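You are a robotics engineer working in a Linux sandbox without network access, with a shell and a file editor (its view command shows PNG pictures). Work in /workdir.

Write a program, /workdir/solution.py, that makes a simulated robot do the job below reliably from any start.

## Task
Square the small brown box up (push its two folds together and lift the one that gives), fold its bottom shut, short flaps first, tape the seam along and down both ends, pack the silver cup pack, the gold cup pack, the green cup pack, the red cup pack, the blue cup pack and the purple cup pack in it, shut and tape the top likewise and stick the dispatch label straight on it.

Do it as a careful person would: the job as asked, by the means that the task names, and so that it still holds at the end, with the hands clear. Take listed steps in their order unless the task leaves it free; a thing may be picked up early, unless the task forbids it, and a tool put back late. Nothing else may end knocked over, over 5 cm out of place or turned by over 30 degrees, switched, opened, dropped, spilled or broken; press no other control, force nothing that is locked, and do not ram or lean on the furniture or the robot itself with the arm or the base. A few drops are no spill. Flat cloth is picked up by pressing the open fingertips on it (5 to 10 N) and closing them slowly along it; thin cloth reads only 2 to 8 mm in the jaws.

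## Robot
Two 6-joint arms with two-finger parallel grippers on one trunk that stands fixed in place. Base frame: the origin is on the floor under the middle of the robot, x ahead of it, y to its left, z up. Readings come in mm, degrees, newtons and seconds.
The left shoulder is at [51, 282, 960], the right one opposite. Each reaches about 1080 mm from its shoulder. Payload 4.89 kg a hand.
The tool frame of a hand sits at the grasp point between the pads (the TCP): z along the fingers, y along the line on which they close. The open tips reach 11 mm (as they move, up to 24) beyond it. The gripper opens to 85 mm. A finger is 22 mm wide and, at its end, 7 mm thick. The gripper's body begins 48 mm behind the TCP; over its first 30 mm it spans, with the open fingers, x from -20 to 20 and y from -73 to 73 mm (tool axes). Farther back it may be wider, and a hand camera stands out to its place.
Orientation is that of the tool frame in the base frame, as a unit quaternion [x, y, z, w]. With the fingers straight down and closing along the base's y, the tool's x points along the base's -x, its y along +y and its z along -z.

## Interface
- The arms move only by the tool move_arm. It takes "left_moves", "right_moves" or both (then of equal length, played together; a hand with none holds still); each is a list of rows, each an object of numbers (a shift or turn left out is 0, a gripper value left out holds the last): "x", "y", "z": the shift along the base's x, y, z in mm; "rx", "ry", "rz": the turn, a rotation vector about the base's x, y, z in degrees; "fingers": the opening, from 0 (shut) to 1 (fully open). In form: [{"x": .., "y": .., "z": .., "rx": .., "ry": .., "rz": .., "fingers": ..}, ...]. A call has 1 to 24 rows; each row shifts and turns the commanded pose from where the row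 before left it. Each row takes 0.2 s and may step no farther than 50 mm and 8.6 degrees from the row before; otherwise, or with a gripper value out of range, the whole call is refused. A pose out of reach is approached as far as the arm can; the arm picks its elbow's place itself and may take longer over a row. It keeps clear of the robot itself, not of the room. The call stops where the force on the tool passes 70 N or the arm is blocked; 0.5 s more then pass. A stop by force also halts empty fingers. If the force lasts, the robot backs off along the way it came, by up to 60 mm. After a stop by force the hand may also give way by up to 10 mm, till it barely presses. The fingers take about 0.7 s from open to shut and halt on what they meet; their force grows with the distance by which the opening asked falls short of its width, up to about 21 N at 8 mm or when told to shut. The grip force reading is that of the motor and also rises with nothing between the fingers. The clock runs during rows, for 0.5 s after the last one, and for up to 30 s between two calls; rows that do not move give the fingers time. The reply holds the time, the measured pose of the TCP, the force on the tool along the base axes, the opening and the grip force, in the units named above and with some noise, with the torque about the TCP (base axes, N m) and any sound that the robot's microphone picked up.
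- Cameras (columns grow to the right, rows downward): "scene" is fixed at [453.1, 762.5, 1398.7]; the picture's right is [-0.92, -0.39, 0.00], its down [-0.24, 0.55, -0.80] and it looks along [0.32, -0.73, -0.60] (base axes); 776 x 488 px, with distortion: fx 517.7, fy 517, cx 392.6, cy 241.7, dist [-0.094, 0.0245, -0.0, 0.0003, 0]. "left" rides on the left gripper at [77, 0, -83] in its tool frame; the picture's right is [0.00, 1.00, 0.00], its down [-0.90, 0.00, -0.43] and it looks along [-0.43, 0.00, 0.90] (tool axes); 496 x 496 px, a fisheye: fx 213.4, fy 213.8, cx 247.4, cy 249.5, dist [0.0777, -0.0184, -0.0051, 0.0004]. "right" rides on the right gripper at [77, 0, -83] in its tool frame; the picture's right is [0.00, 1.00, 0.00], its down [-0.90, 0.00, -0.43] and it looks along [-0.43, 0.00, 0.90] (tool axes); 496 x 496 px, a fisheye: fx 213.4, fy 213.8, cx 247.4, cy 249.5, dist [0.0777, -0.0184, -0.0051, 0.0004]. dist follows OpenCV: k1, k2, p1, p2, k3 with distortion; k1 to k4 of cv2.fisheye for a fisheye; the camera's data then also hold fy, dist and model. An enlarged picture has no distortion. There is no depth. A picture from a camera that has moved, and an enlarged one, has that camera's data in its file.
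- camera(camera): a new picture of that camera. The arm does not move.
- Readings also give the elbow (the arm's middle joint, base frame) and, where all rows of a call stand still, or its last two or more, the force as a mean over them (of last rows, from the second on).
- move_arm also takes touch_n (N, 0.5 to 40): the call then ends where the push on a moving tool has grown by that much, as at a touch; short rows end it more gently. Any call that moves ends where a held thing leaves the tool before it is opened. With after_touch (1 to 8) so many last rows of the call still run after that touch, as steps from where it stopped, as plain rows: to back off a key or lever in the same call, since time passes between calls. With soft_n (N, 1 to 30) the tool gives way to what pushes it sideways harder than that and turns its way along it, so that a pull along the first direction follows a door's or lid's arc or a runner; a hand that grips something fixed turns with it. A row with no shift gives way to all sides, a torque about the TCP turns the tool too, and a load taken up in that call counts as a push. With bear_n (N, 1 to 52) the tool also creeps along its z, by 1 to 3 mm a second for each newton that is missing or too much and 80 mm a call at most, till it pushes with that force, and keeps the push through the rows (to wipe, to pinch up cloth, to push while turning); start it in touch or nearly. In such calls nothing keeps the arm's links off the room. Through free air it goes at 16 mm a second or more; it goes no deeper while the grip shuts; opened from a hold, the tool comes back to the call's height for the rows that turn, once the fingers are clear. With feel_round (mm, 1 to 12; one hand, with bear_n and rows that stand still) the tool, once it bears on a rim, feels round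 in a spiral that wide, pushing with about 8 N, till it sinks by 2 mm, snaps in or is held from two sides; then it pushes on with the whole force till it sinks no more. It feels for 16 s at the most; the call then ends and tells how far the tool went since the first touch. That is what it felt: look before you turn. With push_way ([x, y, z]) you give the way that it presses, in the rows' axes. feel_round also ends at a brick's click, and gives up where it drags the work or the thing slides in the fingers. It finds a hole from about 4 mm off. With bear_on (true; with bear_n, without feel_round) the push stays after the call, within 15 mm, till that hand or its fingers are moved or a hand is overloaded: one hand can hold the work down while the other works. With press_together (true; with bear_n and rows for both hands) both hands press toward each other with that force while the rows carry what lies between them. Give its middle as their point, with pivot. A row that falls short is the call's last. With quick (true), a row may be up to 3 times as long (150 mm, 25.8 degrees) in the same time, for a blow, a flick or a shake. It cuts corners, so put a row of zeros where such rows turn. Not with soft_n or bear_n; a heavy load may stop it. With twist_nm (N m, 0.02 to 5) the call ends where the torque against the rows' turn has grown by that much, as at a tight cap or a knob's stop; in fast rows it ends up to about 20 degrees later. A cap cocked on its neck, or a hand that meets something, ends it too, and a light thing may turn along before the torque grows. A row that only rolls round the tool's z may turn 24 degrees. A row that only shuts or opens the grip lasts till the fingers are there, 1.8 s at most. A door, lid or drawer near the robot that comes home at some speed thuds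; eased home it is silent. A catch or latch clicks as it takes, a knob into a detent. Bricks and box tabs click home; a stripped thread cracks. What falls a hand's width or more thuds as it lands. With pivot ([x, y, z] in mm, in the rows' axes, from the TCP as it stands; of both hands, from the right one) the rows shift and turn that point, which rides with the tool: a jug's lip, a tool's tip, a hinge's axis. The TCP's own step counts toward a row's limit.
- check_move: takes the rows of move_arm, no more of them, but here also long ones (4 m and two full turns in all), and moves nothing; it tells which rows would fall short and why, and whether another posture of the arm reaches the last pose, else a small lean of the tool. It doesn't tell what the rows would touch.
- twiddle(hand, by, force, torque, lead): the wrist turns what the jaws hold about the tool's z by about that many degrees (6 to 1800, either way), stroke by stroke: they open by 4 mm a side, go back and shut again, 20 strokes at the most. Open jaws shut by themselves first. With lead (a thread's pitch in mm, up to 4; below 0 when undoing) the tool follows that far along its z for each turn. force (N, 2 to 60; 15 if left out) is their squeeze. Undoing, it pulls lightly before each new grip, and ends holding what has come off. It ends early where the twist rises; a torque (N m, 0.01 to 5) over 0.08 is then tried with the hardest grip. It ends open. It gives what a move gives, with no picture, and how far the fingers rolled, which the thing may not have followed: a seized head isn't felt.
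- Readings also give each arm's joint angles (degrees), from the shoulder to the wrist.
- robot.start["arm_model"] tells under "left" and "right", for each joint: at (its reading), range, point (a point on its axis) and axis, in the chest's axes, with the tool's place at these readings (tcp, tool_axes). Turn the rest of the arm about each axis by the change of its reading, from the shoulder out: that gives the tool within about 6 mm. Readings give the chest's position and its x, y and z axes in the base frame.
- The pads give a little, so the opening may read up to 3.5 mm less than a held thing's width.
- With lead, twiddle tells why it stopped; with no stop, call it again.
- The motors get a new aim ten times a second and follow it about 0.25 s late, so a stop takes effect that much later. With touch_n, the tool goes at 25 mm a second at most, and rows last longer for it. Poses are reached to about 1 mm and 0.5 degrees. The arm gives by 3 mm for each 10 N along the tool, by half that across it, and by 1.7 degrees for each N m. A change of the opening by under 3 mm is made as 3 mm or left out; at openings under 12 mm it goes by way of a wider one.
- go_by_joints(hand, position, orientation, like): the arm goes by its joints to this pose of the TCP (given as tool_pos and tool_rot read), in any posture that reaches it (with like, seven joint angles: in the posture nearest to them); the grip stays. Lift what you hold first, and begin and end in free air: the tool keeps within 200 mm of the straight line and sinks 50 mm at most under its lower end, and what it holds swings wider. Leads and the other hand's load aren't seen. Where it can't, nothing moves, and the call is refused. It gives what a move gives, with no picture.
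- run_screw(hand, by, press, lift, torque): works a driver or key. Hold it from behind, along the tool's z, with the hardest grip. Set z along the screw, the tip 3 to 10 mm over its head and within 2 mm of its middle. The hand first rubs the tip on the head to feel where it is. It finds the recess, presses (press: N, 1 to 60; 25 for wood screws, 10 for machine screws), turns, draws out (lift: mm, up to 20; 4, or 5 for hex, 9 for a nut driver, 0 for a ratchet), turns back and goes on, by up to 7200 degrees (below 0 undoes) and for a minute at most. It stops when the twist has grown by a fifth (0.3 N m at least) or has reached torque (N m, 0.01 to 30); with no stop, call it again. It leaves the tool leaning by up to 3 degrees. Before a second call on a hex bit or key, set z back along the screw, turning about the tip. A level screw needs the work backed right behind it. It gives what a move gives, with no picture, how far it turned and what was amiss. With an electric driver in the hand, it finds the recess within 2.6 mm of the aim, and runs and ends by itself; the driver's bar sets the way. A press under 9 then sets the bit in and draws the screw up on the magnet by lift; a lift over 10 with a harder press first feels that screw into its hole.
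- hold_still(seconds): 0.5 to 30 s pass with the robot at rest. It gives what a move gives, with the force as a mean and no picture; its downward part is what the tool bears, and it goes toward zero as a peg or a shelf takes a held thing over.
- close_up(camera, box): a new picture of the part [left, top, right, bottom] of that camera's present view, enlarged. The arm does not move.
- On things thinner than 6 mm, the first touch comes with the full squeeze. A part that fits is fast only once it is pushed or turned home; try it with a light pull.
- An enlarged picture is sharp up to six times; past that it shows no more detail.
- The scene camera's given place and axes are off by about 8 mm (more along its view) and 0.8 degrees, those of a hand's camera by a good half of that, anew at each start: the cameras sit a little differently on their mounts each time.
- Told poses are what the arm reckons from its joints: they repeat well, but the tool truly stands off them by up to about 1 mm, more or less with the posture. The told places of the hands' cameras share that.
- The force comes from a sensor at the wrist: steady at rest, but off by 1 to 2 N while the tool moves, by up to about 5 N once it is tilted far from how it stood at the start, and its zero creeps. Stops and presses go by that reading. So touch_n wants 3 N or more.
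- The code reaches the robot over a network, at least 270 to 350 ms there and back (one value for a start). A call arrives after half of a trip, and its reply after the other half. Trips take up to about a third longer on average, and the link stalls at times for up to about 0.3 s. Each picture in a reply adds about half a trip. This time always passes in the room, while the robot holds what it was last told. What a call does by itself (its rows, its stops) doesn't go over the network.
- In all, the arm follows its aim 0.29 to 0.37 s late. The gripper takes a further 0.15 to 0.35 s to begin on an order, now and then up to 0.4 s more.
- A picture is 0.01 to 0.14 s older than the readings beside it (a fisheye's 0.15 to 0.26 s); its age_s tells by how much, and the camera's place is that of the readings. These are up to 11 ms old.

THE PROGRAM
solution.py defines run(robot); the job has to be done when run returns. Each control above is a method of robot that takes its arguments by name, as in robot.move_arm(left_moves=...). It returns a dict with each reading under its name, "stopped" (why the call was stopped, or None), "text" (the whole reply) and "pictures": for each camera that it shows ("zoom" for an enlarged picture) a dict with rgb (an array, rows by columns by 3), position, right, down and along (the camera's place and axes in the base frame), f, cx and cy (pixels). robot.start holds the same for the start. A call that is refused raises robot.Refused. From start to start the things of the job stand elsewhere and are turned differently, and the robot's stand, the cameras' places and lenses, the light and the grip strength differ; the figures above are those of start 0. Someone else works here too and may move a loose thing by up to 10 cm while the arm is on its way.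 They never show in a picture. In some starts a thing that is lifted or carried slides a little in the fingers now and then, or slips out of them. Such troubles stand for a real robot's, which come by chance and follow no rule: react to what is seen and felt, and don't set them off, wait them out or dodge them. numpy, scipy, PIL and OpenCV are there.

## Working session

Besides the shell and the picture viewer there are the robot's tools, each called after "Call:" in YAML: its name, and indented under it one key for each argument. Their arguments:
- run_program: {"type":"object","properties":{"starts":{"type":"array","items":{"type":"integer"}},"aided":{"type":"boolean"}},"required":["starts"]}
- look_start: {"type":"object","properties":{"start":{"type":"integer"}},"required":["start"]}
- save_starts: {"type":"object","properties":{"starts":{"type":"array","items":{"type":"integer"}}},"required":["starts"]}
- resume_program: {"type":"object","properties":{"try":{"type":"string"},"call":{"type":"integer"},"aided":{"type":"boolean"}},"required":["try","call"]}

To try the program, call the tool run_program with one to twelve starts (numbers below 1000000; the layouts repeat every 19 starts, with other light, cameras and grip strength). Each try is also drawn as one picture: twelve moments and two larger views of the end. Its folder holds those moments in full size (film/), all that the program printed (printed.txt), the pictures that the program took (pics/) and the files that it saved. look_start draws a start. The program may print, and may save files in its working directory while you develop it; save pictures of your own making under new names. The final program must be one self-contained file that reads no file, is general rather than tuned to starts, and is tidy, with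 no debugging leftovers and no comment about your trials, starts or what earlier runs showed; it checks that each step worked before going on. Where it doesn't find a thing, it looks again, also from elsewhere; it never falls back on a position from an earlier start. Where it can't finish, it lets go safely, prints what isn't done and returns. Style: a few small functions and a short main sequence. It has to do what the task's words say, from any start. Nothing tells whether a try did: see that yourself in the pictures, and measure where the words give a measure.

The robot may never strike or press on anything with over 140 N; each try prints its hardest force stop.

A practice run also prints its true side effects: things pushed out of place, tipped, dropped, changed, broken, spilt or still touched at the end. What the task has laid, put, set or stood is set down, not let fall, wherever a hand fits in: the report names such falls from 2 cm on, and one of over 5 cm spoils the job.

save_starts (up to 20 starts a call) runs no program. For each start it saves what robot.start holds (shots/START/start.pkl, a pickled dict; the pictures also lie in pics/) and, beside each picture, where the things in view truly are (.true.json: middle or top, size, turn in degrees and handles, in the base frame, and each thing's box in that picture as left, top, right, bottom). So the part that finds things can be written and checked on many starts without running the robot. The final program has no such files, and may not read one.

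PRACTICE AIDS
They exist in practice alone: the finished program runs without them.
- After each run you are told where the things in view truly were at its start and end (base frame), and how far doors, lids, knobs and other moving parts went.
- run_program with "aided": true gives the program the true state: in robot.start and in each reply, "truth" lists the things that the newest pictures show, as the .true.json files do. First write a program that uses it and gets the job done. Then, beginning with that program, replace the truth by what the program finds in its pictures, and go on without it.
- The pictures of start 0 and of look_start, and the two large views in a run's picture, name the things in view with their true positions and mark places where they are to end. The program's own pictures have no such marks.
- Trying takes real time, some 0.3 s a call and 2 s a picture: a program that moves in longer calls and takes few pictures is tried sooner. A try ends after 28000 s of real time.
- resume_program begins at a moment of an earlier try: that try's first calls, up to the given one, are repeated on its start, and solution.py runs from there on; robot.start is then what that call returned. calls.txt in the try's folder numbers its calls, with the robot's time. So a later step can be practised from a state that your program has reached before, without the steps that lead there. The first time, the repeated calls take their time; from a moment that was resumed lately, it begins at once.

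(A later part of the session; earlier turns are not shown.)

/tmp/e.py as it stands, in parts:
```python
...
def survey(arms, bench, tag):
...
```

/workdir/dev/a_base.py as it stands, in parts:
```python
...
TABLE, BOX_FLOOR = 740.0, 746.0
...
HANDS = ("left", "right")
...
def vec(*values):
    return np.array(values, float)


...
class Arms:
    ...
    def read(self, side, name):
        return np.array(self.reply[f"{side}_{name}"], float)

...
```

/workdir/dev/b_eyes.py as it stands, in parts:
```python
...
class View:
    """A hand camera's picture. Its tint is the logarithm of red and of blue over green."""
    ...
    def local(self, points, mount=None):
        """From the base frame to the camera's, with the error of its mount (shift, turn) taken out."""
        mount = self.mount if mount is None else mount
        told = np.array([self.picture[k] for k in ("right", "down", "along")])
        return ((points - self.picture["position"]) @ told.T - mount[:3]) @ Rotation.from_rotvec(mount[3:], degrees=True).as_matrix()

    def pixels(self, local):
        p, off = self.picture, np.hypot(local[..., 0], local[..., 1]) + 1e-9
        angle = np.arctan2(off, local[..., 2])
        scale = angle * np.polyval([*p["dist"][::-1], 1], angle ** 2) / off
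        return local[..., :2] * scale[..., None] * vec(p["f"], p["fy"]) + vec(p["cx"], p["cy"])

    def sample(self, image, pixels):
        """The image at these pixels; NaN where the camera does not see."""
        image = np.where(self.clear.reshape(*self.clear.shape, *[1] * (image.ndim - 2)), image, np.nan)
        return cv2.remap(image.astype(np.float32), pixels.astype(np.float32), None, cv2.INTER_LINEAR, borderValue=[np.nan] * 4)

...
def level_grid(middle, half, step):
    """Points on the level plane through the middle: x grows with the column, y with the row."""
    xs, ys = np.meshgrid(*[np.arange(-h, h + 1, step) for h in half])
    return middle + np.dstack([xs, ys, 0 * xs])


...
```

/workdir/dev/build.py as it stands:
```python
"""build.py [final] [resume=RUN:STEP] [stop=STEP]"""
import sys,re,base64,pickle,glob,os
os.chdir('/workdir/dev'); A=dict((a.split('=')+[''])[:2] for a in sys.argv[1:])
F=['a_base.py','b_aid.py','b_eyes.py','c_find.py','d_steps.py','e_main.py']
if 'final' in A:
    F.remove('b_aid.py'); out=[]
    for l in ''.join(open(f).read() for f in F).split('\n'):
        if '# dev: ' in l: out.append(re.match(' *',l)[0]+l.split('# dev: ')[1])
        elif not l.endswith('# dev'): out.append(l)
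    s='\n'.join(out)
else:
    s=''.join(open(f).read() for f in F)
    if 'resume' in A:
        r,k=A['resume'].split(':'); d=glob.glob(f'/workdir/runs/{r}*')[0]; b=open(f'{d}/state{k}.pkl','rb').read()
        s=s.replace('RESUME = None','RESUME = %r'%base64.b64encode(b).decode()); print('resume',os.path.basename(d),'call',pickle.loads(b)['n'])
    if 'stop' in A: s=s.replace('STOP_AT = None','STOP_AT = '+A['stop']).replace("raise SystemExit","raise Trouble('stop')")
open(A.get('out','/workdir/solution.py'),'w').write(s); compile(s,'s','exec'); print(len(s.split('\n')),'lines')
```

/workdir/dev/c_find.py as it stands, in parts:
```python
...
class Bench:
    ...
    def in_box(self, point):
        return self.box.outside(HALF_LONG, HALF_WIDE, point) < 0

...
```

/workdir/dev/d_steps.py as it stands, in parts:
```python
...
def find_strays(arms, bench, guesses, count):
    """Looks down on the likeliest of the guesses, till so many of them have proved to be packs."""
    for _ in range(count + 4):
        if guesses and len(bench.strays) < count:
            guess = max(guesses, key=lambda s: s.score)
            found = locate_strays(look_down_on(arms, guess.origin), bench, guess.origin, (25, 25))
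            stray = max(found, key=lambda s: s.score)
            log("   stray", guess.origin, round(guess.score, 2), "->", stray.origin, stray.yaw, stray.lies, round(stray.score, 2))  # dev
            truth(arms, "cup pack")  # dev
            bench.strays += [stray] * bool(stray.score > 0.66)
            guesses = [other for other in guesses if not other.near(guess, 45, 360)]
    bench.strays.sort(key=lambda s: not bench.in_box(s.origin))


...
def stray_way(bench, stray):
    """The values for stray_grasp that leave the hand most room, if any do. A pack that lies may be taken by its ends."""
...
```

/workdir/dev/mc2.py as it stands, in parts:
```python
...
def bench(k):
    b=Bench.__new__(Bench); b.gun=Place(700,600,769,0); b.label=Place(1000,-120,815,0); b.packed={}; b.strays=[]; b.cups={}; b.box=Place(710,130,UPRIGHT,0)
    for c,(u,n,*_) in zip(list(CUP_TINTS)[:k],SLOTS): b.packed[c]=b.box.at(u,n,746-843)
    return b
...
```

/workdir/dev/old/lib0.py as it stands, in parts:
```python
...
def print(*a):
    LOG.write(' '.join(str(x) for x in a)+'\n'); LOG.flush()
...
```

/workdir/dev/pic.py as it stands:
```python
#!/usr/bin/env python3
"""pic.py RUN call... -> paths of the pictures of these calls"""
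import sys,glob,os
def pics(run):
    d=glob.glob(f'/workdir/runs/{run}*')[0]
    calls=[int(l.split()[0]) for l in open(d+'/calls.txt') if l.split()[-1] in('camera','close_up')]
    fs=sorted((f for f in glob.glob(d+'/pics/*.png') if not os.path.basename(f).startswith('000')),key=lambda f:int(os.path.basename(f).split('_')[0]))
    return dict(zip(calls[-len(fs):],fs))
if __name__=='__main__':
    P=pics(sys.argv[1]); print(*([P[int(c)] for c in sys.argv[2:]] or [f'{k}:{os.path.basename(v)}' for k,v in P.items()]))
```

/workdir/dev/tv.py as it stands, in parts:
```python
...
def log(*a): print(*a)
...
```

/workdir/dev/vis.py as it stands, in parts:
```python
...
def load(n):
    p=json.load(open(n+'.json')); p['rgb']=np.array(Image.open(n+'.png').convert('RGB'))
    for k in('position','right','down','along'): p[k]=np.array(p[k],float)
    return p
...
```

Call:
save_starts:
  starts: [1000,1001,1002,1003,1004,1005,1006,1007,1008,1009,1010,1011,1012,1013,1014,1015,1016,1017,1018,1019]

```text
shots/1000: start.pkl, pics/000_scene.true.json, pics/000_right.true.json, pics/000_left.true.json
shots/1001: start.pkl, pics/000_scene.true.json, pics/000_right.true.json, pics/000_left.true.json
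shots/1002: start.pkl, pics/000_scene.true.json, pics/000_right.true.json, pics/000_left.true.json
shots/1003: start.pkl, pics/000_scene.true.json, pics/000_right.true.json, pics/000_left.true.json
shots/1004: start.pkl, pics/000_scene.true.json, pics/000_right.true.json, pics/000_left.true.json
shots/1005: start.pkl, pics/000_scene.true.json, pics/000_right.true.json, pics/000_left.true.json
shots/1006: start.pkl, pics/000_scene.true.json, pics/000_right.true.json, pics/000_left.true.json
shots/1007: start.pkl, pics/000_scene.true.json, pics/000_right.true.json, pics/000_left.true.json
shots/1008: start.pkl, pics/000_scene.true.json, pics/000_right.true.json, pics/000_left.true.json
shots/1009: start.pkl, pics/000_scene.true.json, pics/000_right.true.json, pics/000_left.true.json
shots/1010: start.pkl, pics/000_scene.true.json, pics/000_right.true.json, pics/000_left.true.json
shots/1011: start.pkl, pics/000_scene.true.json, pics/000_right.true.json, pics/000_left.true.json
shots/1012: start.pkl, pics/000_scene.true.json, pics/000_right.true.json, pics/000_left.true.json
shots/1013: start.pkl, pics/000_scene.true.json, pics/000_right.true.json, pics/000_left.true.json
shots/1014: start.pkl, pics/000_scene.true.json, pics/000_right.true.json, pics/000_left.true.json
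shots/1015: start.pkl, pics/000_scene.true.json, pics/000_right.true.json, pics/000_left.true.json
shots/1016: start.pkl, pics/000_scene.true.json, pics/000_right.true.json, pics/000_left.true.json
shots/1017: start.pkl, pics/000_scene.true.json, pics/000_right.true.json, pics/000_left.true.json
shots/1018: start.pkl, pics/000_scene.true.json, pics/000_right.true.json, pics/000_left.true.json
shots/1019: start.pkl, pics/000_scene.true.json, pics/000_right.true.json, pics/000_left.true.json
```

Call:
save_starts:
  starts: [1020,1021,1022,1023,1024,1025,1026,1027,1028,1029,1030,1031,1032,1033,1034,1035,1036,1037,1038,1039]

```text
shots/1020: start.pkl, pics/000_scene.true.json, pics/000_right.true.json, pics/000_left.true.json
shots/1021: start.pkl, pics/000_scene.true.json, pics/000_right.true.json, pics/000_left.true.json
shots/1022: start.pkl, pics/000_scene.true.json, pics/000_right.true.json, pics/000_left.true.json
shots/1023: start.pkl, pics/000_scene.true.json, pics/000_right.true.json, pics/000_left.true.json
shots/1024: start.pkl, pics/000_scene.true.json, pics/000_right.true.json, pics/000_left.true.json
shots/1025: start.pkl, pics/000_scene.true.json, pics/000_right.true.json, pics/000_left.true.json
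shots/1026: start.pkl, pics/000_scene.true.json, pics/000_right.true.json, pics/000_left.true.json
shots/1027: start.pkl, pics/000_scene.true.json, pics/000_right.true.json, pics/000_left.true.json
shots/1028: start.pkl, pics/000_scene.true.json, pics/000_right.true.json, pics/000_left.true.json
shots/1029: start.pkl, pics/000_scene.true.json, pics/000_right.true.json, pics/000_left.true.json
shots/1030: start.pkl, pics/000_scene.true.json, pics/000_right.true.json, pics/000_left.true.json
shots/1031: start.pkl, pics/000_scene.true.json, pics/000_right.true.json, pics/000_left.true.json
shots/1032: start.pkl, pics/000_scene.true.json, pics/000_right.true.json, pics/000_left.true.json
shots/1033: start.pkl, pics/000_scene.true.json, pics/000_right.true.json, pics/000_left.true.json
shots/1034: start.pkl, pics/000_scene.true.json, pics/000_right.true.json, pics/000_left.true.json
shots/1035: start.pkl, pics/000_scene.true.json, pics/000_right.true.json, pics/000_left.true.json
shots/1036: start.pkl, pics/000_scene.true.json, pics/000_right.true.json, pics/000_left.true.json
shots/1037: start.pkl, pics/000_scene.true.json, pics/000_right.true.json, pics/000_left.true.json
shots/1038: start.pkl, pics/000_scene.true.json, pics/000_right.true.json, pics/000_left.true.json
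shots/1039: start.pkl, pics/000_scene.true.json, pics/000_right.true.json, pics/000_left.true.json
```

Call:
save_starts:
  starts: [1040,1041,1042,1043,1044,1045,1046,1047,1048,1049,1050,1051,1052,1053,1054,1055,1056,1057,1058,1059]

```text
shots/1040: start.pkl, pics/000_scene.true.json, pics/000_right.true.json, pics/000_left.true.json
shots/1041: start.pkl, pics/000_scene.true.json, pics/000_right.true.json, pics/000_left.true.json
shots/1042: start.pkl, pics/000_scene.true.json, pics/000_right.true.json, pics/000_left.true.json
shots/1043: start.pkl, pics/000_scene.true.json, pics/000_right.true.json, pics/000_left.true.json
shots/1044: start.pkl, pics/000_scene.true.json, pics/000_right.true.json, pics/000_left.true.json
shots/1045: start.pkl, pics/000_scene.true.json, pics/000_right.true.json, pics/000_left.true.json
shots/1046: start.pkl, pics/000_scene.true.json, pics/000_right.true.json, pics/000_left.true.json
shots/1047: start.pkl, pics/000_scene.true.json, pics/000_right.true.json, pics/000_left.true.json
shots/1048: start.pkl, pics/000_scene.true.json, pics/000_right.true.json, pics/000_left.true.json
shots/1049: start.pkl, pics/000_scene.true.json, pics/000_right.true.json, pics/000_left.true.json
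shots/1050: start.pkl, pics/000_scene.true.json, pics/000_right.true.json, pics/000_left.true.json
shots/1051: start.pkl, pics/000_scene.true.json, pics/000_right.true.json, pics/000_left.true.json
shots/1052: start.pkl, pics/000_scene.true.json, pics/000_right.true.json, pics/000_left.true.json
shots/1053: start.pkl, pics/000_scene.true.json, pics/000_right.true.json, pics/000_left.true.json
shots/1054: start.pkl, pics/000_scene.true.json, pics/000_right.true.json, pics/000_left.true.json
shots/1055: start.pkl, pics/000_scene.true.json, pics/000_right.true.json, pics/000_left.true.json
shots/1056: start.pkl, pics/000_scene.true.json, pics/000_right.true.json, pics/000_left.true.json
shots/1057: start.pkl, pics/000_scene.true.json, pics/000_right.true.json, pics/000_left.true.json
shots/1058: start.pkl, pics/000_scene.true.json, pics/000_right.true.json, pics/000_left.true.json
shots/1059: start.pkl, pics/000_scene.true.json, pics/000_right.true.json, pics/000_left.true.json
```

Call:
save_starts:
  starts: [1060,1061,1062,1063,1064,1065,1066,1067,1068,1069,1070,1071,1072,1073,1074,1075,1076,1077,1078,1079]

```text
shots/1060: start.pkl, pics/000_scene.true.json, pics/000_right.true.json, pics/000_left.true.json
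shots/1061: start.pkl, pics/000_scene.true.json, pics/000_right.true.json, pics/000_left.true.json
shots/1062: start.pkl, pics/000_scene.true.json, pics/000_right.true.json, pics/000_left.true.json
shots/1063: start.pkl, pics/000_scene.true.json, pics/000_right.true.json, pics/000_left.true.json
shots/1064: start.pkl, pics/000_scene.true.json, pics/000_right.true.json, pics/000_left.true.json
shots/1065: start.pkl, pics/000_scene.true.json, pics/000_right.true.json, pics/000_left.true.json
shots/1066: start.pkl, pics/000_scene.true.json, pics/000_right.true.json, pics/000_left.true.json
shots/1067: start.pkl, pics/000_scene.true.json, pics/000_right.true.json, pics/000_left.true.json
shots/1068: start.pkl, pics/000_scene.true.json, pics/000_right.true.json, pics/000_left.true.json
shots/1069: start.pkl, pics/000_scene.true.json, pics/000_right.true.json, pics/000_left.true.json
shots/1070: start.pkl, pics/000_scene.true.json, pics/000_right.true.json, pics/000_left.true.json
shots/1071: start.pkl, pics/000_scene.true.json, pics/000_right.true.json, pics/000_left.true.json
shots/1072: start.pkl, pics/000_scene.true.json, pics/000_right.true.json, pics/000_left.true.json
shots/1073: start.pkl, pics/000_scene.true.json, pics/000_right.true.json, pics/000_left.true.json
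shots/1074: start.pkl, pics/000_scene.true.json, pics/000_right.true.json, pics/000_left.true.json
shots/1075: start.pkl, pics/000_scene.true.json, pics/000_right.true.json, pics/000_left.true.json
shots/1076: start.pkl, pics/000_scene.true.json, pics/000_right.true.json, pics/000_left.true.json
shots/1077: start.pkl, pics/000_scene.true.json, pics/000_right.true.json, pics/000_left.true.json
shots/1078: start.pkl, pics/000_scene.true.json, pics/000_right.true.json, pics/000_left.true.json
shots/1079: start.pkl, pics/000_scene.true.json, pics/000_right.true.json, pics/000_left.true.json
```

Call:
save_starts:
  starts: [1080,1081,1082,1083,1084,1085,1086,1087,1088,1089,1090,1091,1092,1093,1094,1095,1096,1097,1098,1099]

```text
shots/1080: start.pkl, pics/000_scene.true.json, pics/000_right.true.json, pics/000_left.true.json
shots/1081: start.pkl, pics/000_scene.true.json, pics/000_right.true.json, pics/000_left.true.json
shots/1082: start.pkl, pics/000_scene.true.json, pics/000_right.true.json, pics/000_left.true.json
shots/1083: start.pkl, pics/000_scene.true.json, pics/000_right.true.json, pics/000_left.true.json
shots/1084: start.pkl, pics/000_scene.true.json, pics/000_right.true.json, pics/000_left.true.json
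shots/1085: start.pkl, pics/000_scene.true.json, pics/000_right.true.json, pics/000_left.true.json
shots/1086: start.pkl, pics/000_scene.true.json, pics/000_right.true.json, pics/000_left.true.json
shots/1087: start.pkl, pics/000_scene.true.json, pics/000_right.true.json, pics/000_left.true.json
shots/1088: start.pkl, pics/000_scene.true.json, pics/000_right.true.json, pics/000_left.true.json
shots/1089: start.pkl, pics/000_scene.true.json, pics/000_right.true.json, pics/000_left.true.json
shots/1090: start.pkl, pics/000_scene.true.json, pics/000_right.true.json, pics/000_left.true.json
shots/1091: start.pkl, pics/000_scene.true.json, pics/000_right.true.json, pics/000_left.true.json
shots/1092: start.pkl, pics/000_scene.true.json, pics/000_right.true.json, pics/000_left.true.json
shots/1093: start.pkl, pics/000_scene.true.json, pics/000_right.true.json, pics/000_left.true.json
shots/1094: start.pkl, pics/000_scene.true.json, pics/000_right.true.json, pics/000_left.true.json
shots/1095: start.pkl, pics/000_scene.true.json, pics/000_right.true.json, pics/000_left.true.json
shots/1096: start.pkl, pics/000_scene.true.json, pics/000_right.true.json, pics/000_left.true.json
shots/1097: start.pkl, pics/000_scene.true.json, pics/000_right.true.json, pics/000_left.true.json
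shots/1098: start.pkl, pics/000_scene.true.json, pics/000_right.true.json, pics/000_left.true.json
shots/1099: start.pkl, pics/000_scene.true.json, pics/000_right.true.json, pics/000_left.true.json
```

```bash
cd /workdir/dev; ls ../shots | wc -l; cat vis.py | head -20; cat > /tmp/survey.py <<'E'
from tv import *
import os
rows=[]
for s in range(1000,1100):
    T=json.load(open(f'/workdir/shots/{s}/pics/000_left.true.json')); T={t['name']:t for t in (T if isinstance(T,list) else T.get('things',T.get('truth')))}
    r=[s]
    for side in HANDS:
        v=View(vis.load(f'/workdir/shots/{s}/pics/000_{side}'),side,np.zeros(6),np.zeros(2))
        g=level_grid(vec(760,100 if side=='left' else -130,TABLE),(110,400 if side=='left' else 170),6); px=v.pixels(v.local(g))
        t=v.sample(v.tint,px).reshape(-1,2); l=v.sample(v.light,px).ravel(); b=t@(1,-1)
        m=b<np.nanpercentile(b,12)+0.1   # the blue table
        raw=np.asarray(v.picture['rgb'],np.float32); n=v.sample(np.log(raw+8).mean(2)-cv2.GaussianBlur(np.log(raw+8).mean(2),(0,0),2),px).ravel()
        sharp=np.percentile(abs(cv2.Laplacian(v.light,-1))[v.clear],99.5)/np.percentile(np.hypot(cv2.Sobel(v.light,-1,1,0),cv2.Sobel(v.light,-1,0,1))[v.clear],99.5)
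        r+=[*np.median(t[m],0),np.median(l[m]),np.nanstd(n[m]),(raw.max(2)[v.clear]>=254).mean(),sharp]
    rows.append(r)
R=np.array(rows); np.save('/tmp/survey.npy',R); np.set_printoptions(precision=3)
for j,name in enumerate('red blue light noise sat sharp'.split()):
    for k,side in ((1,'L'),(7,'R')):
        o=np.argsort(R[:,k+j]); print(name,side,np.percentile(R[:,k+j],[0,5,50,95,100]),R[o[:3],0].astype(int),R[o[-3:],0].astype(int))
E
./py /tmp/survey.py
```

```text
119
import numpy as np,json,cv2
from PIL import Image
def load(n):
    p=json.load(open(n+'.json')); p['rgb']=np.array(Image.open(n+'.png').convert('RGB'))
    for k in('position','right','down','along'): p[k]=np.array(p[k],float)
    return p
def axes(p): return np.array([p['right'],p['down'],p['along']])
def project(p,X):
    X=np.asarray(X,float); c=(X-p['position'])@axes(p).T
    m=p.get('model'); r=np.hypot(c[...,0],c[...,1])+1e-9
    if m=='fisheye':
        t=np.arctan2(r,c[...,2]); k=p['dist']; s=t*(1+k[0]*t**2+k[1]*t**4+k[2]*t**6+k[3]*t**8)/r
    elif m=='radial':
        q=(r/c[...,2])**2; k=p['dist']; s=(1+k[0]*q+k[1]*q*q)/c[...,2]
    else: s=1/c[...,2]
    return np.stack([p['cx']+p['f']*s*c[...,0],p['cy']+p.get('fy',p['f'])*s*c[...,1]],-1)
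def ray(p,uv):
    uv=np.asarray(uv,float); x=(uv[...,0]-p['cx'])/p['f']; y=(uv[...,1]-p['cy'])/p.get('fy',p['f']); m=p.get('model'); r=np.hypot(x,y)+1e-9
    if m=='fisheye':
        k=p['dist']; t=r.copy()
red L [-0.293 -0.256 -0.212 -0.166 -0.116] [1039 1049 1074] [1062 1092 1097]
red R [-0.314 -0.277 -0.21  -0.153 -0.107] [1058 1043 1009] [1091 1072 1010]
blue L [0.007 0.026 0.072 0.125 0.137] [1080 1091 1083] [1078 1034 1076]
blue R [-0.005  0.038  0.085  0.145  0.173] [1097 1010 1055] [1058 1047 1076]
light L [4.184 4.371 4.559 4.73  4.812] [1026 1085 1003] [1056 1041 1020]
light R [4.215 4.362 4.549 4.785 4.863] [1081 1043 1085] [1090 1089 1008]
noise L [0.025 0.03  0.041 0.06  0.069] [1017 1029 1095] [1053 1059 1092]
noise R [0.02  0.024 0.034 0.047 0.066] [1022 1041 1003] [1075 1076 1093]
sat L [0.    0.    0.    0.002 0.015] [1000 1001 1003] [1013 1063 1072]
sat R [0.    0.    0.    0.004 0.017] [1001 1003 1014] [1090 1008 1097]
sharp L [0.082 0.089 0.112 0.137 0.151] [1069 1021 1008] [1042 1094 1053]
sharp R [0.082 0.089 0.114 0.138 0.144] [1082 1099 1034] [1066 1000 1051]
```

```bash
cd /workdir/dev; python3 - <<'E'
def sub(f,a,b):
    s=open(f).read(); assert s.count(a)==1,(f,a,s.count(a)); open(f,'w').write(s.replace(a,b))
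sub('d_steps.py','''            bench.strays += [stray] * bool(stray.score > 0.66)
''','''            if stray.score > 0.66 and (bench.in_box(stray.origin) or stray_way(bench, stray)):
                bench.strays.append(stray)
''')
E
python3 build.py; OMP_NUM_THREADS=1 timeout 550 ./py dry.py 3 2>&1 | tail -5
```

```text
1570 lines
    for r in Pool(os.cpu_count()).imap(one,[int(a) for a in sys.argv[1:]] or range(19)): print(r,flush=True)
             ~~~~~~~~~~~~~~~~~~~~~~~~~^^^^^^^^^^^^^^^^^^^^^^^^^^^^^^^^^^^^^^^^^^^^^^^^^
    raise value
AttributeError: 'FV' object has no attribute 'side'
```

```bash
cd /workdir/dev; cat dry.py
```

```text
"""dry.py [layouts] : kinematic dry run with stubbed vision; -v lists each call"""
import sys,os,io,json,glob,re,contextlib,numpy as np
from multiprocessing import Pool
import mock,lay
GUNS={1:(694,541,-10)}
for f in glob.glob('/workdir/runs/036_*/truth.json'):
    g=json.load(open(f))['red tape gun']; GUNS[int(f.split('start')[1].split('/')[0])%19]=(*g['handles'][0][:2],g['yaw'])
if os.path.exists('/workdir/dev/guns.json'): GUNS.update({int(k):v for k,v in json.load(open('/workdir/dev/guns.json')).items()})
def one(L):
    os.makedirs(f'/tmp/mock{L}',exist_ok=True); os.chdir(f'/tmp/mock{L}')
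    g={}; exec(open('/workdir/solution.py').read(),g); m=mock.Mock(); m.obst.pop('cups'); T=lay.truth(L); P=g['Place']; vec=g['vec']
    b=T['small brown box inside']; y=np.radians(b['yaw']); c=np.array(b['top'][:2])+44.5*np.array([-np.sin(y),np.cos(y)]); yaw=b['yaw']+180
    S={'flat':P(*(vec(*c,740)-90*g['heading'](yaw)),yaw)}
    gun=GUNS.get(L,(c[0]-30,c[1]+290,-12)); l=T['dispatch label']
    def locate(views,solids,colour,guess,*a):
        if colour=='brown': return S['flat']
        if colour=='red': return P(*gun[:2],769,gun[2])
        return P(*l['centre'],l['yaw']+90) if guess.origin[2]==815 else guess
    sr=g['slide_route']; ofb=g['on_flat_box']
    def on_flat(f,h):
        if h==60: S['flat']=f
        return ofb(f,h)
    g.update(locate=locate,on_flat_box=on_flat,locate_box=lambda v,s,guess,size:(guess,size),search=lambda *a:(0,0,0),fit=lambda v,m,start,*a:(np.array(start,float),1),
      locate_cups=lambda v,cols,*a:{k:vec(*T[k+' cup pack']['centre'][:2],740) for k in cols},
      feel=lambda arms,free,guess,f,gv:(arms.move(left=[free,guess],step=6,swing=4),0)[1],require=lambda *a:None,truth=lambda *a:None,snap=lambda *a,**k:None,handle_seat=lambda a:np.zeros(4),holds_cup=lambda a:1,rim_shown=lambda *a:1,true_sag=lambda a:0)
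    if os.environ.get('SEAT'):
        import itertools; cyc=itertools.cycle([0,1,0, 0,0,1,0, 0,0,0,0,0]); g['handle_seat']=lambda a:np.full(4,np.nan if next(cyc) else 0)
    class FV:
        tint=0
        def sample(s,*a): return -np.ones((2,2,2))
        pixels=local=channel=lambda s,*a:0
    g['Arms'].views=lambda s,*h:[FV() for _ in h]
    g['Arms'].heard=property(lambda s:['rip','snap'],lambda s,v:None)
    w=g['Arms'].width; g['Arms'].width=lambda s,h:w(s,h) or 22
    bg=g['begin']
    def begin(a,b,t):
        print('STEP',t[0][0]); bg(a,b,t); m.obst.pop('box',0)
        if 'label' in t[0][0] or 'tape the top' in t[0][0]: m.obst['box']=([-134,-94,-103],[134,94,3],b.box)
        if 'tape the bottom' in t[0][0]: m.obst['box']=([-134,-94,-192],[134,94,3],b.box)
        m.obst['leaflet']=([925,0,740],[1100,420,760])
        m.obst['gun']=([65,-45,-29],[250,80,29],b.gun); m.obst['handle']=([-60,-12,-29],[72,12,18],b.gun)
        if 'tape' in t[0][0]: m.obst.pop('gun'); m.obst.pop('handle')
        m.obst['feeder']=([-33,-60,-75],[87,60,0],b.label)
    g['begin']=begin
    out=io.StringIO()
    with contextlib.redirect_stdout(out): g['run'](m)
    lines=out.getvalue().split('\n'); open('calls.txt','w').write(out.getvalue()); bad=[]; step='survey'
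    for ln in lines:
        if ln.startswith('STEP'): step=ln[5:]
        elif ln and ln[0].isdigit():
            cl=float(ln.split('clear ')[1].split()[0]); e=max(int(x) for x in re.findall(r'\.\.(\d+)',ln)); st=max(int(x) for x in re.findall(r'step(\d+)',ln)); s5=min(float(x) for x in re.findall(r's5=([\d.]+)',ln))
            if 'SHORT' in ln or cl<8 or e>147 or st>26 or s5<0.2: bad.append(f'   [{step}] {ln}')
        elif ln: bad.append(ln)
    route=[x.replace('   low way','').replace('   slot','|').replace('   way','').replace(' ','').rstrip()+' ' for x in open('log.txt') if re.match('   (low way|way)',x)]
    return f'layout {L} t={m.t:.0f} gun{tuple(int(x) for x in gun)} '+''.join(route).rstrip()+''.join('\n'+x for x in bad[:12])
if __name__=='__main__':
    for r in Pool(os.cpu_count()).imap(one,[int(a) for a in sys.argv[1:]] or range(19)): print(r,flush=True)
```

```bash
cd /workdir/dev; sed -i 's/g.update(locate=locate,/g.update(learn_cast=lambda *a:0,locate=locate,/' dry.py; OMP_NUM_THREADS=1 timeout 550 ./py dry.py 3 2>&1 | tail -5 | cut -c1-200
```

```text
layout 3 t=746 gun(734, 580, -12) (325,10) (-30,185,20)5.4 (325,15) (30,185,20)7.1 (145,15) (30,245,20)5.3 (325,10) (60,185,20)7.5 (265,15) (60,155,100)3.2 (95,15) (60,245,20)5.5
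```

Call:
run_program:
  starts: [106,1097,1058,1076,1026,1081,1020,1008,1092,1093,1069,1082]
  aided: true

```text
start 106: the program ran to its end; ended at 1007 s after 484 calls; force stops 0; side effects: none; picture: runs/066_start106/film.png
truly, at the start (base frame, mm): small brown box middle [728.0, 224.0, 742.0], turned -85.0 degrees; silver cup pack middle [700.0, -181.0, 774.0], turned -50.0 degrees; small brown box inside top [684.0, 220.0, 833.0], turned -85.0 degrees; gold cup pack middle [794.0, -181.0, 774.0], turned -104.0 degrees; green cup pack middle [787.0, -273.0, 774.0], turned -151.0 degrees; red cup pack middle [695.0, -271.0, 774.0], turned 6.0 degrees; blue cup pack middle [876.0, -214.0, 774.0], turned -175.0 degrees; purple cup pack middle [886.0, -288.0, 774.0], turned -176.0 degrees; dispatch label middle [1004.0, -177.0, 815.0], turned -69.0 degrees; small brown box left bottom flap middle [632.0, 256.0, 749.0], turned to 0.0 degrees (shut 90.0, open 0.0); small brown box front bottom flap middle [632.0, 216.0, 742.0], turned to 0.0 degrees (shut 90.0, open 0.0); small brown box left wall middle [724.0, 264.0, 749.0], turned to 2.0 degrees (shut 90.0, open 0.0); small brown box back bottom flap middle [648.0, 37.0, 752.0], turned to 0.0 degrees (shut 90.0, open 0.0); small brown box right bottom flap middle [656.0, -3.0, 745.0], turned to -0.0 degrees (shut 90.0, open 0.0); small brown box back wall middle [744.0, 45.0, 752.0], turned to 178.0 degrees (shut 90.0, open 0.0); small brown box left top flap middle [816.0, 273.0, 749.0], turned to 0.0 degrees (shut 90.0, open 0.0)
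truly, at the end (base frame, mm): small brown box middle [630.0, 205.0, 792.0], turned 39.0 degrees; dispatch label middle [1004.0, -177.0, 815.0], turned -69.0 degrees; small brown box left top flap middle [620.0, 80.0, 839.0], turned to 89.7 degrees (shut 90.0, open 0.0); small brown box left wall middle [585.0, 51.0, 792.0], turned to 89.5 degrees (shut 90.0, open 0.0); small brown box back top flap middle [717.0, 98.0, 843.0], turned to 89.9 degrees (shut 90.0, open 0.0); small brown box front top flap middle [658.0, 169.0, 843.0], turned to 89.9 degrees (shut 90.0, open 0.0); small brown box right top flap middle [755.0, 188.0, 836.0], turned to 93.5 degrees (shut 90.0, open 0.0); small brown box back wall middle [746.0, 63.0, 793.0], turned to 90.5 degrees (shut 90.0, open 0.0); small brown box right wall middle [791.0, 216.0, 792.0], turned to 89.5 degrees (shut 90.0, open 0.0); small brown box back bottom flap middle [717.0, 98.0, 742.0], turned to 89.9 degrees (shut 90.0, open 0.0); small brown box front bottom flap middle [658.0, 169.0, 742.0], turned to 89.9 degrees (shut 90.0, open 0.0); red tape gun middle [854.0, 523.0, 769.0], turned -24.0 degrees
truly, parts that move: small brown box left bottom flap turns from 90 (shut) to 0 (open) degrees: 0 at the start, -2.6 to 154.3 on the way, 90 at the end; small brown box front bottom flap turns from 90 (shut) to 0 (open) degrees: 0 at the start, -0.2 to 90.4 on the way, 89.9 at the end; small brown box left wall turns from 90 (shut) to 0 (open) degrees: 2 at the start, 2 to 135 on the way, 89.5 at the end; small brown box back bottom flap turns from 90 (shut) to 0 (open) degrees: 0 at the start, 0 to 90.4 on the way, 89.9 at the end; small brown box right bottom flap turns from 90 (shut) to 0 (open) degrees: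 -0 at the start, -0.2 to 155.5 on the way, 89.7 at the end; small brown box back wall turns from 90 (shut) to 0 (open) degrees: 178 at the start, 45 to 178 on the way, 90.5 at the end; small brown box left top flap turns from 90 (shut) to 0 (open) degrees: 0 at the start, 0 to 104.2 on the way, 89.7 at the end; small brown box back top flap turns from 90 (shut) to 0 (open) degrees: 0 at the start, -0.5 to 90.3 on the way, 89.9 at the end
Stopped, because the box is not where it was seen. Not done: tape the top, stick the label on.

start 1097: the program ran to its end; ended at 1550 s after 718 calls; force stops 0; side effects: none; picture: runs/066_start1097/film.png
truly, at the start (base frame, mm): small brown box middle [761.0, 327.0, 742.0], turned -94.0 degrees; silver cup pack middle [669.0, -92.0, 774.0], turned -117.0 degrees; small brown box inside top [716.0, 331.0, 833.0], turned -94.0 degrees; gold cup pack middle [780.0, -52.0, 774.0], turned -3.0 degrees; green cup pack middle [853.0, -52.0, 774.0], turned 92.0 degrees; red cup pack middle [633.0, -219.0, 774.0], turned -159.0 degrees; blue cup pack middle [715.0, -174.0, 774.0], turned -1.0 degrees; purple cup pack middle [892.0, -247.0, 774.0], turned 12.0 degrees; dispatch label middle [961.0, -125.0, 815.0], turned -66.0 degrees; small brown box front bottom flap middle [665.0, 334.0, 742.0], turned to 0.0 degrees (shut 90.0, open 0.0); small brown box left bottom flap middle [672.0, 374.0, 749.0], turned to 0.0 degrees (shut 90.0, open 0.0); small brown box back bottom flap middle [651.0, 155.0, 752.0], turned to 0.0 degrees (shut 90.0, open 0.0); small brown box left wall middle [764.0, 367.0, 749.0], turned to 2.0 degrees (shut 90.0, open 0.0); small brown box right bottom flap middle [652.0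, 115.0, 745.0], turned to -0.0 degrees (shut 90.0, open 0.0); small brown box back wall middle [747.0, 148.0, 752.0], turned to 178.0 degrees (shut 90.0, open 0.0); small brown box right wall middle [744.0, 108.0, 745.0], turned to 2.0 degrees (shut 90.0, open 0.0)
truly, at the end (base frame, mm): small brown box middle [651.0, 221.0, 792.0], turned 36.0 degrees; dispatch label middle [678.0, 175.0, 845.0], turned -54.0 degrees; small brown box left top flap middle [636.0, 97.0, 839.0], turned to 89.9 degrees (shut 90.0, open 0.0); small brown box front top flap middle [678.0, 184.0, 843.0], turned to 90.1 degrees (shut 90.0, open 0.0); small brown box left wall middle [600.0, 69.0, 792.0], turned to 89.2 degrees (shut 90.0, open 0.0); small brown box back top flap middle [734.0, 110.0, 843.0], turned to 90.1 degrees (shut 90.0, open 0.0); small brown box right top flap middle [776.0, 198.0, 838.0], turned to 92.1 degrees (shut 90.0, open 0.0); small brown box back wall middle [761.0, 74.0, 792.0], turned to 90.8 degrees (shut 90.0, open 0.0); small brown box right wall middle [812.0, 225.0, 792.0], turned to 89.2 degrees (shut 90.0, open 0.0); red tape gun middle [835.0, 554.0, 769.0], turned -3.0 degrees
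truly, parts that move: small brown box front bottom flap turns from 90 (shut) to 0 (open) degrees: 0 at the start, 0 to 90.4 on the way, 90 at the end; small brown box left bottom flap turns from 90 (shut) to 0 (open) degrees: 0 at the start, -0.5 to 157 on the way, 90 at the end; small brown box back bottom flap turns from 90 (shut) to 0 (open) degrees: 0 at the start, 0 to 90.4 on the way, 90 at the end; small brown box left wall turns from 90 (shut) to 0 (open) degrees: 2 at the start, 2 to 135 on the way, 89.2 at the end; small brown box right bottom flap turns from 90 (shut) to 0 (open) degrees: -0 at the start, -1.3 to 153.5 on the way, 89.7 at the end; small brown box back wall turns from 90 (shut) to 0 (open) degrees: 178 at the start, 45 to 178 on the way, 90.8 at the end; small brown box right wall turns from 90 (shut) to 0 (open) degrees: 2 at the start, 2 to 135 on the way, 89.2 at the end; small brown box left top flap turns from 90 (shut) to 0 (open) degrees: 0 at the start, 0 to 104.2 on the way, 89.9 at the end

start 1058: the program ran to its end; ended at 1051 s after 496 calls; force stops 0; side effects: none; picture: runs/066_start1058/film.png
truly, at the start (base frame, mm): small brown box middle [811.0, 254.0, 742.0], turned -101.0 degrees; silver cup pack middle [647.0, -120.0, 774.0], turned -156.0 degrees; small brown box inside top [767.0, 263.0, 833.0], turned -101.0 degrees; gold cup pack middle [787.0, -117.0, 774.0], turned 142.0 degrees; green cup pack middle [882.0, -278.0, 774.0], turned -168.0 degrees; red cup pack middle [679.0, -233.0, 774.0], turned -51.0 degrees; blue cup pack middle [773.0, -232.0, 774.0], turned -74.0 degrees; purple cup pack middle [945.0, -40.0, 774.0], turned 83.0 degrees; dispatch label middle [993.0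, -183.0, 815.0], turned -79.0 degrees; small brown box back bottom flap middle [683.0, 95.0, 752.0], turned to 0.0 degrees (shut 90.0, open 0.0); small brown box right bottom flap middle [679.0, 55.0, 745.0], turned to -0.0 degrees (shut 90.0, open 0.0); small brown box front bottom flap middle [716.0, 272.0, 742.0], turned to 0.0 degrees (shut 90.0, open 0.0); small brown box left bottom flap middle [727.0, 311.0, 749.0], turned to 0.0 degrees (shut 90.0, open 0.0); small brown box back wall middle [777.0, 78.0, 752.0], turned to 178.0 degrees (shut 90.0, open 0.0); small brown box right wall middle [770.0, 38.0, 745.0], turned to 2.0 degrees (shut 90.0, open 0.0)
truly, at the end (base frame, mm): small brown box middle [657.0, 224.0, 792.0], turned 37.0 degrees; dispatch label middle [685.0, 178.0, 845.0], turned -53.0 degrees; small brown box left top flap middle [642.0, 97.0, 839.0], turned to 89.9 degrees (shut 90.0, open 0.0); small brown box front top flap middle [684.0, 188.0, 843.0], turned to 90.2 degrees (shut 90.0, open 0.0); small brown box left wall middle [604.0, 70.0, 792.0], turned to 91.6 degrees (shut 90.0, open 0.0); small brown box back top flap middle [736.0, 111.0, 843.0], turned to 90.2 degrees (shut 90.0, open 0.0); small brown box right top flap middle [778.0, 202.0, 836.0], turned to 94.4 degrees (shut 90.0, open 0.0); small brown box back wall middle [763.0, 75.0, 792.0], turned to 88.4 degrees (shut 90.0, open 0.0); small brown box right wall middle [815.0, 229.0, 792.0], turned to 91.6 degrees (shut 90.0, open 0.0); red tape gun middle [852.0, 523.0, 769.0], turned -20.0 degrees
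truly, parts that move: small brown box back bottom flap turns from 90 (shut) to 0 (open) degrees: 0 at the start, 0 to 90.4 on the way, 90 at the end; small brown box right bottom flap turns from 90 (shut) to 0 (open) degrees: -0 at the start, -0.3 to 155 on the way, 89.7 at the end; small brown box front bottom flap turns from 90 (shut) to 0 (open) degrees: 0 at the start, 0 to 90.4 on the way, 90 at the end; small brown box left bottom flap turns from 90 (shut) to 0 (open) degrees: 0 at the start, -2.5 to 155.8 on the way, 90 at the end; small brown box back wall turns from 90 (shut) to 0 (open) degrees: 178 at the start, 45 to 178 on the way, 88.4 at the end; small brown box right wall turns from 90 (shut) to 0 (open) degrees: 2 at the start, 2 to 135 on the way, 91.6 at the end; small brown box left wall turns from 90 (shut) to 0 (open) degrees: 2 at the start, 2 to 135 on the way, 91.6 at the end; small brown box back top flap turns from 90 (shut) to 0 (open) degrees: 0 at the start, -0.4 to 90.3 on the way, 90.2 at the end

start 1076: the program ran to its end; ended at 1295 s after 593 calls; force stops 0; side effects: cup pack on the floor; picture: runs/066_start1076/film.png
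truly, at the start (base frame, mm): silver cup pack middle [670.0, -156.0, 774.0], turned -97.0 degrees; small brown box inside top [720.0, 229.0, 833.0], turned -68.0 degrees; gold cup pack middle [761.0, -145.0, 774.0], turned -101.0 degrees; green cup pack middle [864.0, -121.0, 774.0], turned 147.0 degrees; red cup pack middle [691.0, -241.0, 774.0], turned 31.0 degrees; blue cup pack middle [778.0, -228.0, 774.0], turned -166.0 degrees; purple cup pack middle [888.0, -278.0, 774.0], turned -91.0 degrees; dispatch label middle [1037.0, -180.0, 815.0], turned -62.0 degrees; small brown box left bottom flap middle [661.0, 249.0, 749.0], turned to 0.0 degrees (shut 90.0, open 0.0); small brown box left wall middle [747.0, 283.0, 749.0], turned to 2.0 degrees (shut 90.0, open 0.0); small brown box front bottom flap middle [672.0, 210.0, 742.0], turned to 0.0 degrees (shut 90.0, open 0.0); small brown box left top flap middle [833.0, 317.0, 749.0], turned to 0.0 degrees (shut 90.0, open 0.0); small brown box front top flap middle [851.0, 281.0, 742.0], turned to 0.0 degrees (shut 90.0, open 0.0); small brown box back bottom flap middle [738.0, 43.0, 752.0], turned to 0.0 degrees (shut 90.0, open 0.0); small brown box back wall middle [828.0, 78.0, 752.0], turned to 178.0 degrees (shut 90.0, open 0.0); red tape gun middle [878.0, 501.0, 769.0], turned -5.0 degrees
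truly, at the end (base frame, mm): small brown box middle [649.0, 220.0, 792.0], turned 36.0 degrees; silver cup pack middle [139.0, -385.0, 26.0], turned -19.0 degrees; dispatch label middle [675.0, 173.0, 845.0], turned -54.0 degrees; small brown box left top flap middle [634.0, 97.0, 839.0], turned to 89.9 degrees (shut 90.0, open 0.0); small brown box front top flap middle [676.0, 183.0, 843.0], turned to 90.2 degrees (shut 90.0, open 0.0); small brown box left wall middle [598.0, 69.0, 792.0], turned to 88.6 degrees (shut 90.0, open 0.0); small brown box back top flap middle [733.0, 110.0, 843.0], turned to 90.2 degrees (shut 90.0, open 0.0); small brown box right top flap middle [775.0, 196.0, 836.0], turned to 93.8 degrees (shut 90.0, open 0.0); small brown box back wall middle [760.0, 73.0, 792.0], turned to 91.4 degrees (shut 90.0, open 0.0)
truly, parts that move: small brown box left bottom flap turns from 90 (shut) to 0 (open) degrees: 0 at the start, -2.4 to 156.9 on the way, 90 at the end; small brown box left wall turns from 90 (shut) to 0 (open) degrees: 2 at the start, 2 to 135 on the way, 88.6 at the end; small brown box front bottom flap turns from 90 (shut) to 0 (open) degrees: 0 at the start, 0 to 90.4 on the way, 90 at the end; small brown box left top flap turns from 90 (shut) to 0 (open) degrees: 0 at the start, 0 to 105.2 on the way, 89.9 at the end; small brown box front top flap turns from 90 (shut) to 0 (open) degrees: 0 at the start, 0 to 90.6 on the way, 90.2 at the end; small brown box back bottom flap turns from 90 (shut) to 0 (open) degrees: 0 at the start, 0 to 90.4 on the way, 90 at the end; small brown box back wall turns from 90 (shut) to 0 (open) degrees: 178 at the start, 45 to 178 on the way, 91.4 at the end; small brown box right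 bottom flap turns from 90 (shut) to 0 (open) degrees: -0 at the start, -0.7 to 155.5 on the way, 89.8 at the end

start 1026: the program ran to its end; ended at 1051 s after 494 calls; force stops 0; side effects: none; picture: runs/066_start1026/film.png
truly, at the start (base frame, mm): small brown box middle [687.0, 269.0, 742.0], turned -75.0 degrees; silver cup pack middle [686.0, -85.0, 774.0], turned 174.0 degrees; small brown box inside top [644.0, 258.0, 833.0], turned -75.0 degrees; gold cup pack middle [975.0, -240.0, 774.0], turned 172.0 degrees; green cup pack middle [842.0, -99.0, 774.0], turned -93.0 degrees; red cup pack middle [664.0, -228.0, 774.0], turned -95.0 degrees; blue cup pack middle [749.0, -203.0, 774.0], turned -81.0 degrees; purple cup pack middle [829.0, -188.0, 774.0], turned -62.0 degrees; dispatch label middle [962.0, -104.0, 815.0], turned -86.0 degrees; small brown box left bottom flap middle [588.0, 284.0, 749.0], turned to 0.0 degrees (shut 90.0, open 0.0); small brown box front bottom flap middle [594.0, 245.0, 742.0], turned to 0.0 degrees (shut 90.0, open 0.0); small brown box back bottom flap middle [640.0, 71.0, 752.0], turned to 0.0 degrees (shut 90.0, open 0.0); small brown box left wall middle [677.0, 308.0, 749.0], turned to 2.0 degrees (shut 90.0, open 0.0); small brown box back wall middle [733.0, 95.0, 752.0], turned to 178.0 degrees (shut 90.0, open 0.0); small brown box left top flap middle [767.0, 332.0, 749.0], turned to 0.0 degrees (shut 90.0, open 0.0); small brown box front top flap middle [781.0, 294.0, 742.0], turned to 0.0 degrees (shut 90.0, open 0.0)
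truly, at the end (base frame, mm): small brown box middle [653.0, 222.0, 792.0], turned 36.0 degrees; dispatch label middle [680.0, 176.0, 845.0], turned -54.0 degrees; small brown box left top flap middle [638.0, 97.0, 839.0], turned to 89.9 degrees (shut 90.0, open 0.0); small brown box front top flap middle [680.0, 185.0, 843.0], turned to 90.2 degrees (shut 90.0, open 0.0); small brown box left wall middle [601.0, 70.0, 792.0], turned to 89.7 degrees (shut 90.0, open 0.0); small brown box back top flap middle [735.0, 111.0, 843.0], turned to 90.2 degrees (shut 90.0, open 0.0); small brown box right top flap middle [777.0, 198.0, 837.0], turned to 93.3 degrees (shut 90.0, open 0.0); small brown box back wall middle [762.0, 74.0, 792.0], turned to 90.3 degrees (shut 90.0, open 0.0); small brown box right wall middle [814.0, 225.0, 792.0], turned to 89.7 degrees (shut 90.0, open 0.0); red tape gun middle [794.0, 566.0, 769.0], turned -27.0 degrees
truly, parts that move: small brown box left bottom flap turns from 90 (shut) to 0 (open) degrees: 0 at the start, -2 to 156.4 on the way, 90.1 at the end; small brown box front bottom flap turns from 90 (shut) to 0 (open) degrees: 0 at the start, 0 to 90.5 on the way, 90 at the end; small brown box back bottom flap turns from 90 (shut) to 0 (open) degrees: 0 at the start, 0 to 90.5 on the way, 90 at the end; small brown box left wall turns from 90 (shut) to 0 (open) degrees: 2 at the start, 2 to 135 on the way, 89.7 at the end; small brown box back wall turns from 90 (shut) to 0 (open) degrees: 178 at the start, 45 to 178 on the way, 90.3 at the end; small brown box left top flap turns from 90 (shut) to 0 (open) degrees: 0 at the start, 0 to 104.1 on the way, 89.9 at the end; small brown box front top flap turns from 90 (shut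) to 0 (open) degrees: 0 at the start, -0.4 to 90.5 on the way, 90.2 at the end; small brown box back top flap turns from 90 (shut) to 0 (open) degrees: 0 at the start, -0.5 to 90.3 on the way, 90.2 at the end

start 1081: the program ran to its end; ended at 1092 s after 514 calls; force stops 0; side effects: none; picture: runs/066_start1081/film.png
truly, at the start (base frame, mm): small brown box middle [769.0, 214.0, 742.0], turned -96.0 degrees; silver cup pack middle [650.0, -120.0, 774.0], turned 17.0 degrees; small brown box inside top [725.0, 219.0, 833.0], turned -96.0 degrees; gold cup pack middle [743.0, -124.0, 774.0], turned 19.0 degrees; green cup pack middle [824.0, -280.0, 774.0], turned -86.0 degrees; red cup pack middle [644.0, -245.0, 774.0], turned 14.0 degrees; blue cup pack middle [737.0, -233.0, 774.0], turned 152.0 degrees; purple cup pack middle [838.0, -190.0, 774.0], turned 93.0 degrees; dispatch label middle [945.0, -146.0, 815.0], turned -88.0 degrees; small brown box back bottom flap middle [653.0, 46.0, 752.0], turned to 0.0 degrees (shut 90.0, open 0.0); small brown box front bottom flap middle [673.0, 225.0, 742.0], turned to 0.0 degrees (shut 90.0, open 0.0); small brown box left bottom flap middle [682.0, 264.0, 749.0], turned to 0.0 degrees (shut 90.0, open 0.0); small brown box back wall middle [749.0, 35.0, 752.0], turned to 178.0 degrees (shut 90.0, open 0.0); small brown box left wall middle [774.0, 254.0, 749.0], turned to 2.0 degrees (shut 90.0, open 0.0); small brown box back top flap middle [845.0, 24.0, 752.0], turned to 0.0 degrees (shut 90.0, open 0.0); small brown box front top flap middle [865.0, 203.0, 742.0], turned to 0.0 degrees (shut 90.0, open 0.0)
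truly, at the end (base frame, mm): small brown box middle [654.0, 222.0, 792.0], turned 37.0 degrees; dispatch label middle [681.0, 175.0, 845.0], turned -54.0 degrees; small brown box left top flap middle [639.0, 96.0, 839.0], turned to 90.0 degrees (shut 90.0, open 0.0); small brown box front top flap middle [681.0, 185.0, 843.0], turned to 90.2 degrees (shut 90.0, open 0.0); small brown box left wall middle [602.0, 69.0, 792.0], turned to 90.3 degrees (shut 90.0, open 0.0); small brown box back top flap middle [735.0, 110.0, 843.0], turned to 90.2 degrees (shut 90.0, open 0.0); small brown box right top flap middle [777.0, 199.0, 837.0], turned to 92.9 degrees (shut 90.0, open 0.0); small brown box back wall middle [762.0, 74.0, 792.0], turned to 89.7 degrees (shut 90.0, open 0.0); small brown box right wall middle [814.0, 226.0, 792.0], turned to 90.3 degrees (shut 90.0, open 0.0); red tape gun middle [818.0, 532.0, 769.0], turned 8.0 degrees
truly, parts that move: small brown box back bottom flap turns from 90 (shut) to 0 (open) degrees: 0 at the start, 0 to 90.5 on the way, 90 at the end; small brown box front bottom flap turns from 90 (shut) to 0 (open) degrees: 0 at the start, -0.5 to 90.4 on the way, 90 at the end; small brown box left bottom flap turns from 90 (shut) to 0 (open) degrees: 0 at the start, -3.2 to 157 on the way, 90 at the end; small brown box back wall turns from 90 (shut) to 0 (open) degrees: 178 at the start, 45 to 178 on the way, 89.7 at the end; small brown box left wall turns from 90 (shut) to 0 (open) degrees: 2 at the start, 2 to 135 on the way, 90.3 at the end; small brown box back top flap turns from 90 (shut) to 0 (open) degrees: 0 at the start, -0.2 to 90.3 on the way, 90.2 at the end; small brown box front top flap turns from 90 (shut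) to 0 (open) degrees: 0 at the start, -0.3 to 90.4 on the way, 90.2 at the end; small brown box left top flap turns from 90 (shut) to 0 (open) degrees: 0 at the start, 0 to 104.7 on the way, 90 at the end

start 1020: the program ran to its end; ended at 1047 s after 493 calls; force stops 0; side effects: none; picture: runs/066_start1020/film.png
truly, at the start (base frame, mm): silver cup pack middle [647.0, -120.0, 774.0], turned -156.0 degrees; small brown box inside top [767.0, 263.0, 833.0], turned -101.0 degrees; gold cup pack middle [787.0, -117.0, 774.0], turned 142.0 degrees; green cup pack middle [882.0, -278.0, 774.0], turned -168.0 degrees; red cup pack middle [679.0, -233.0, 774.0], turned -51.0 degrees; blue cup pack middle [773.0, -232.0, 774.0], turned -74.0 degrees; purple cup pack middle [945.0, -40.0, 774.0], turned 83.0 degrees; dispatch label middle [993.0, -183.0, 815.0], turned -79.0 degrees; small brown box left bottom flap middle [727.0, 311.0, 749.0], turned to 0.0 degrees (shut 90.0, open 0.0); small brown box front bottom flap middle [716.0, 272.0, 742.0], turned to 0.0 degrees (shut 90.0, open 0.0); small brown box left wall middle [818.0, 294.0, 749.0], turned to 2.0 degrees (shut 90.0, open 0.0); small brown box back bottom flap middle [683.0, 95.0, 752.0], turned to 0.0 degrees (shut 90.0, open 0.0); small brown box left top flap middle [909.0, 277.0, 749.0], turned to 0.0 degrees (shut 90.0, open 0.0); red tape gun middle [850.0, 527.0, 769.0], turned -23.0 degrees; small brown box right bottom flap middle [679.0, 55.0, 745.0], turned to -0.0 degrees (shut 90.0, open 0.0); small brown box back wall middle [777.0, 78.0, 752.0], turned to 178.0 degrees (shut 90.0, open 0.0)
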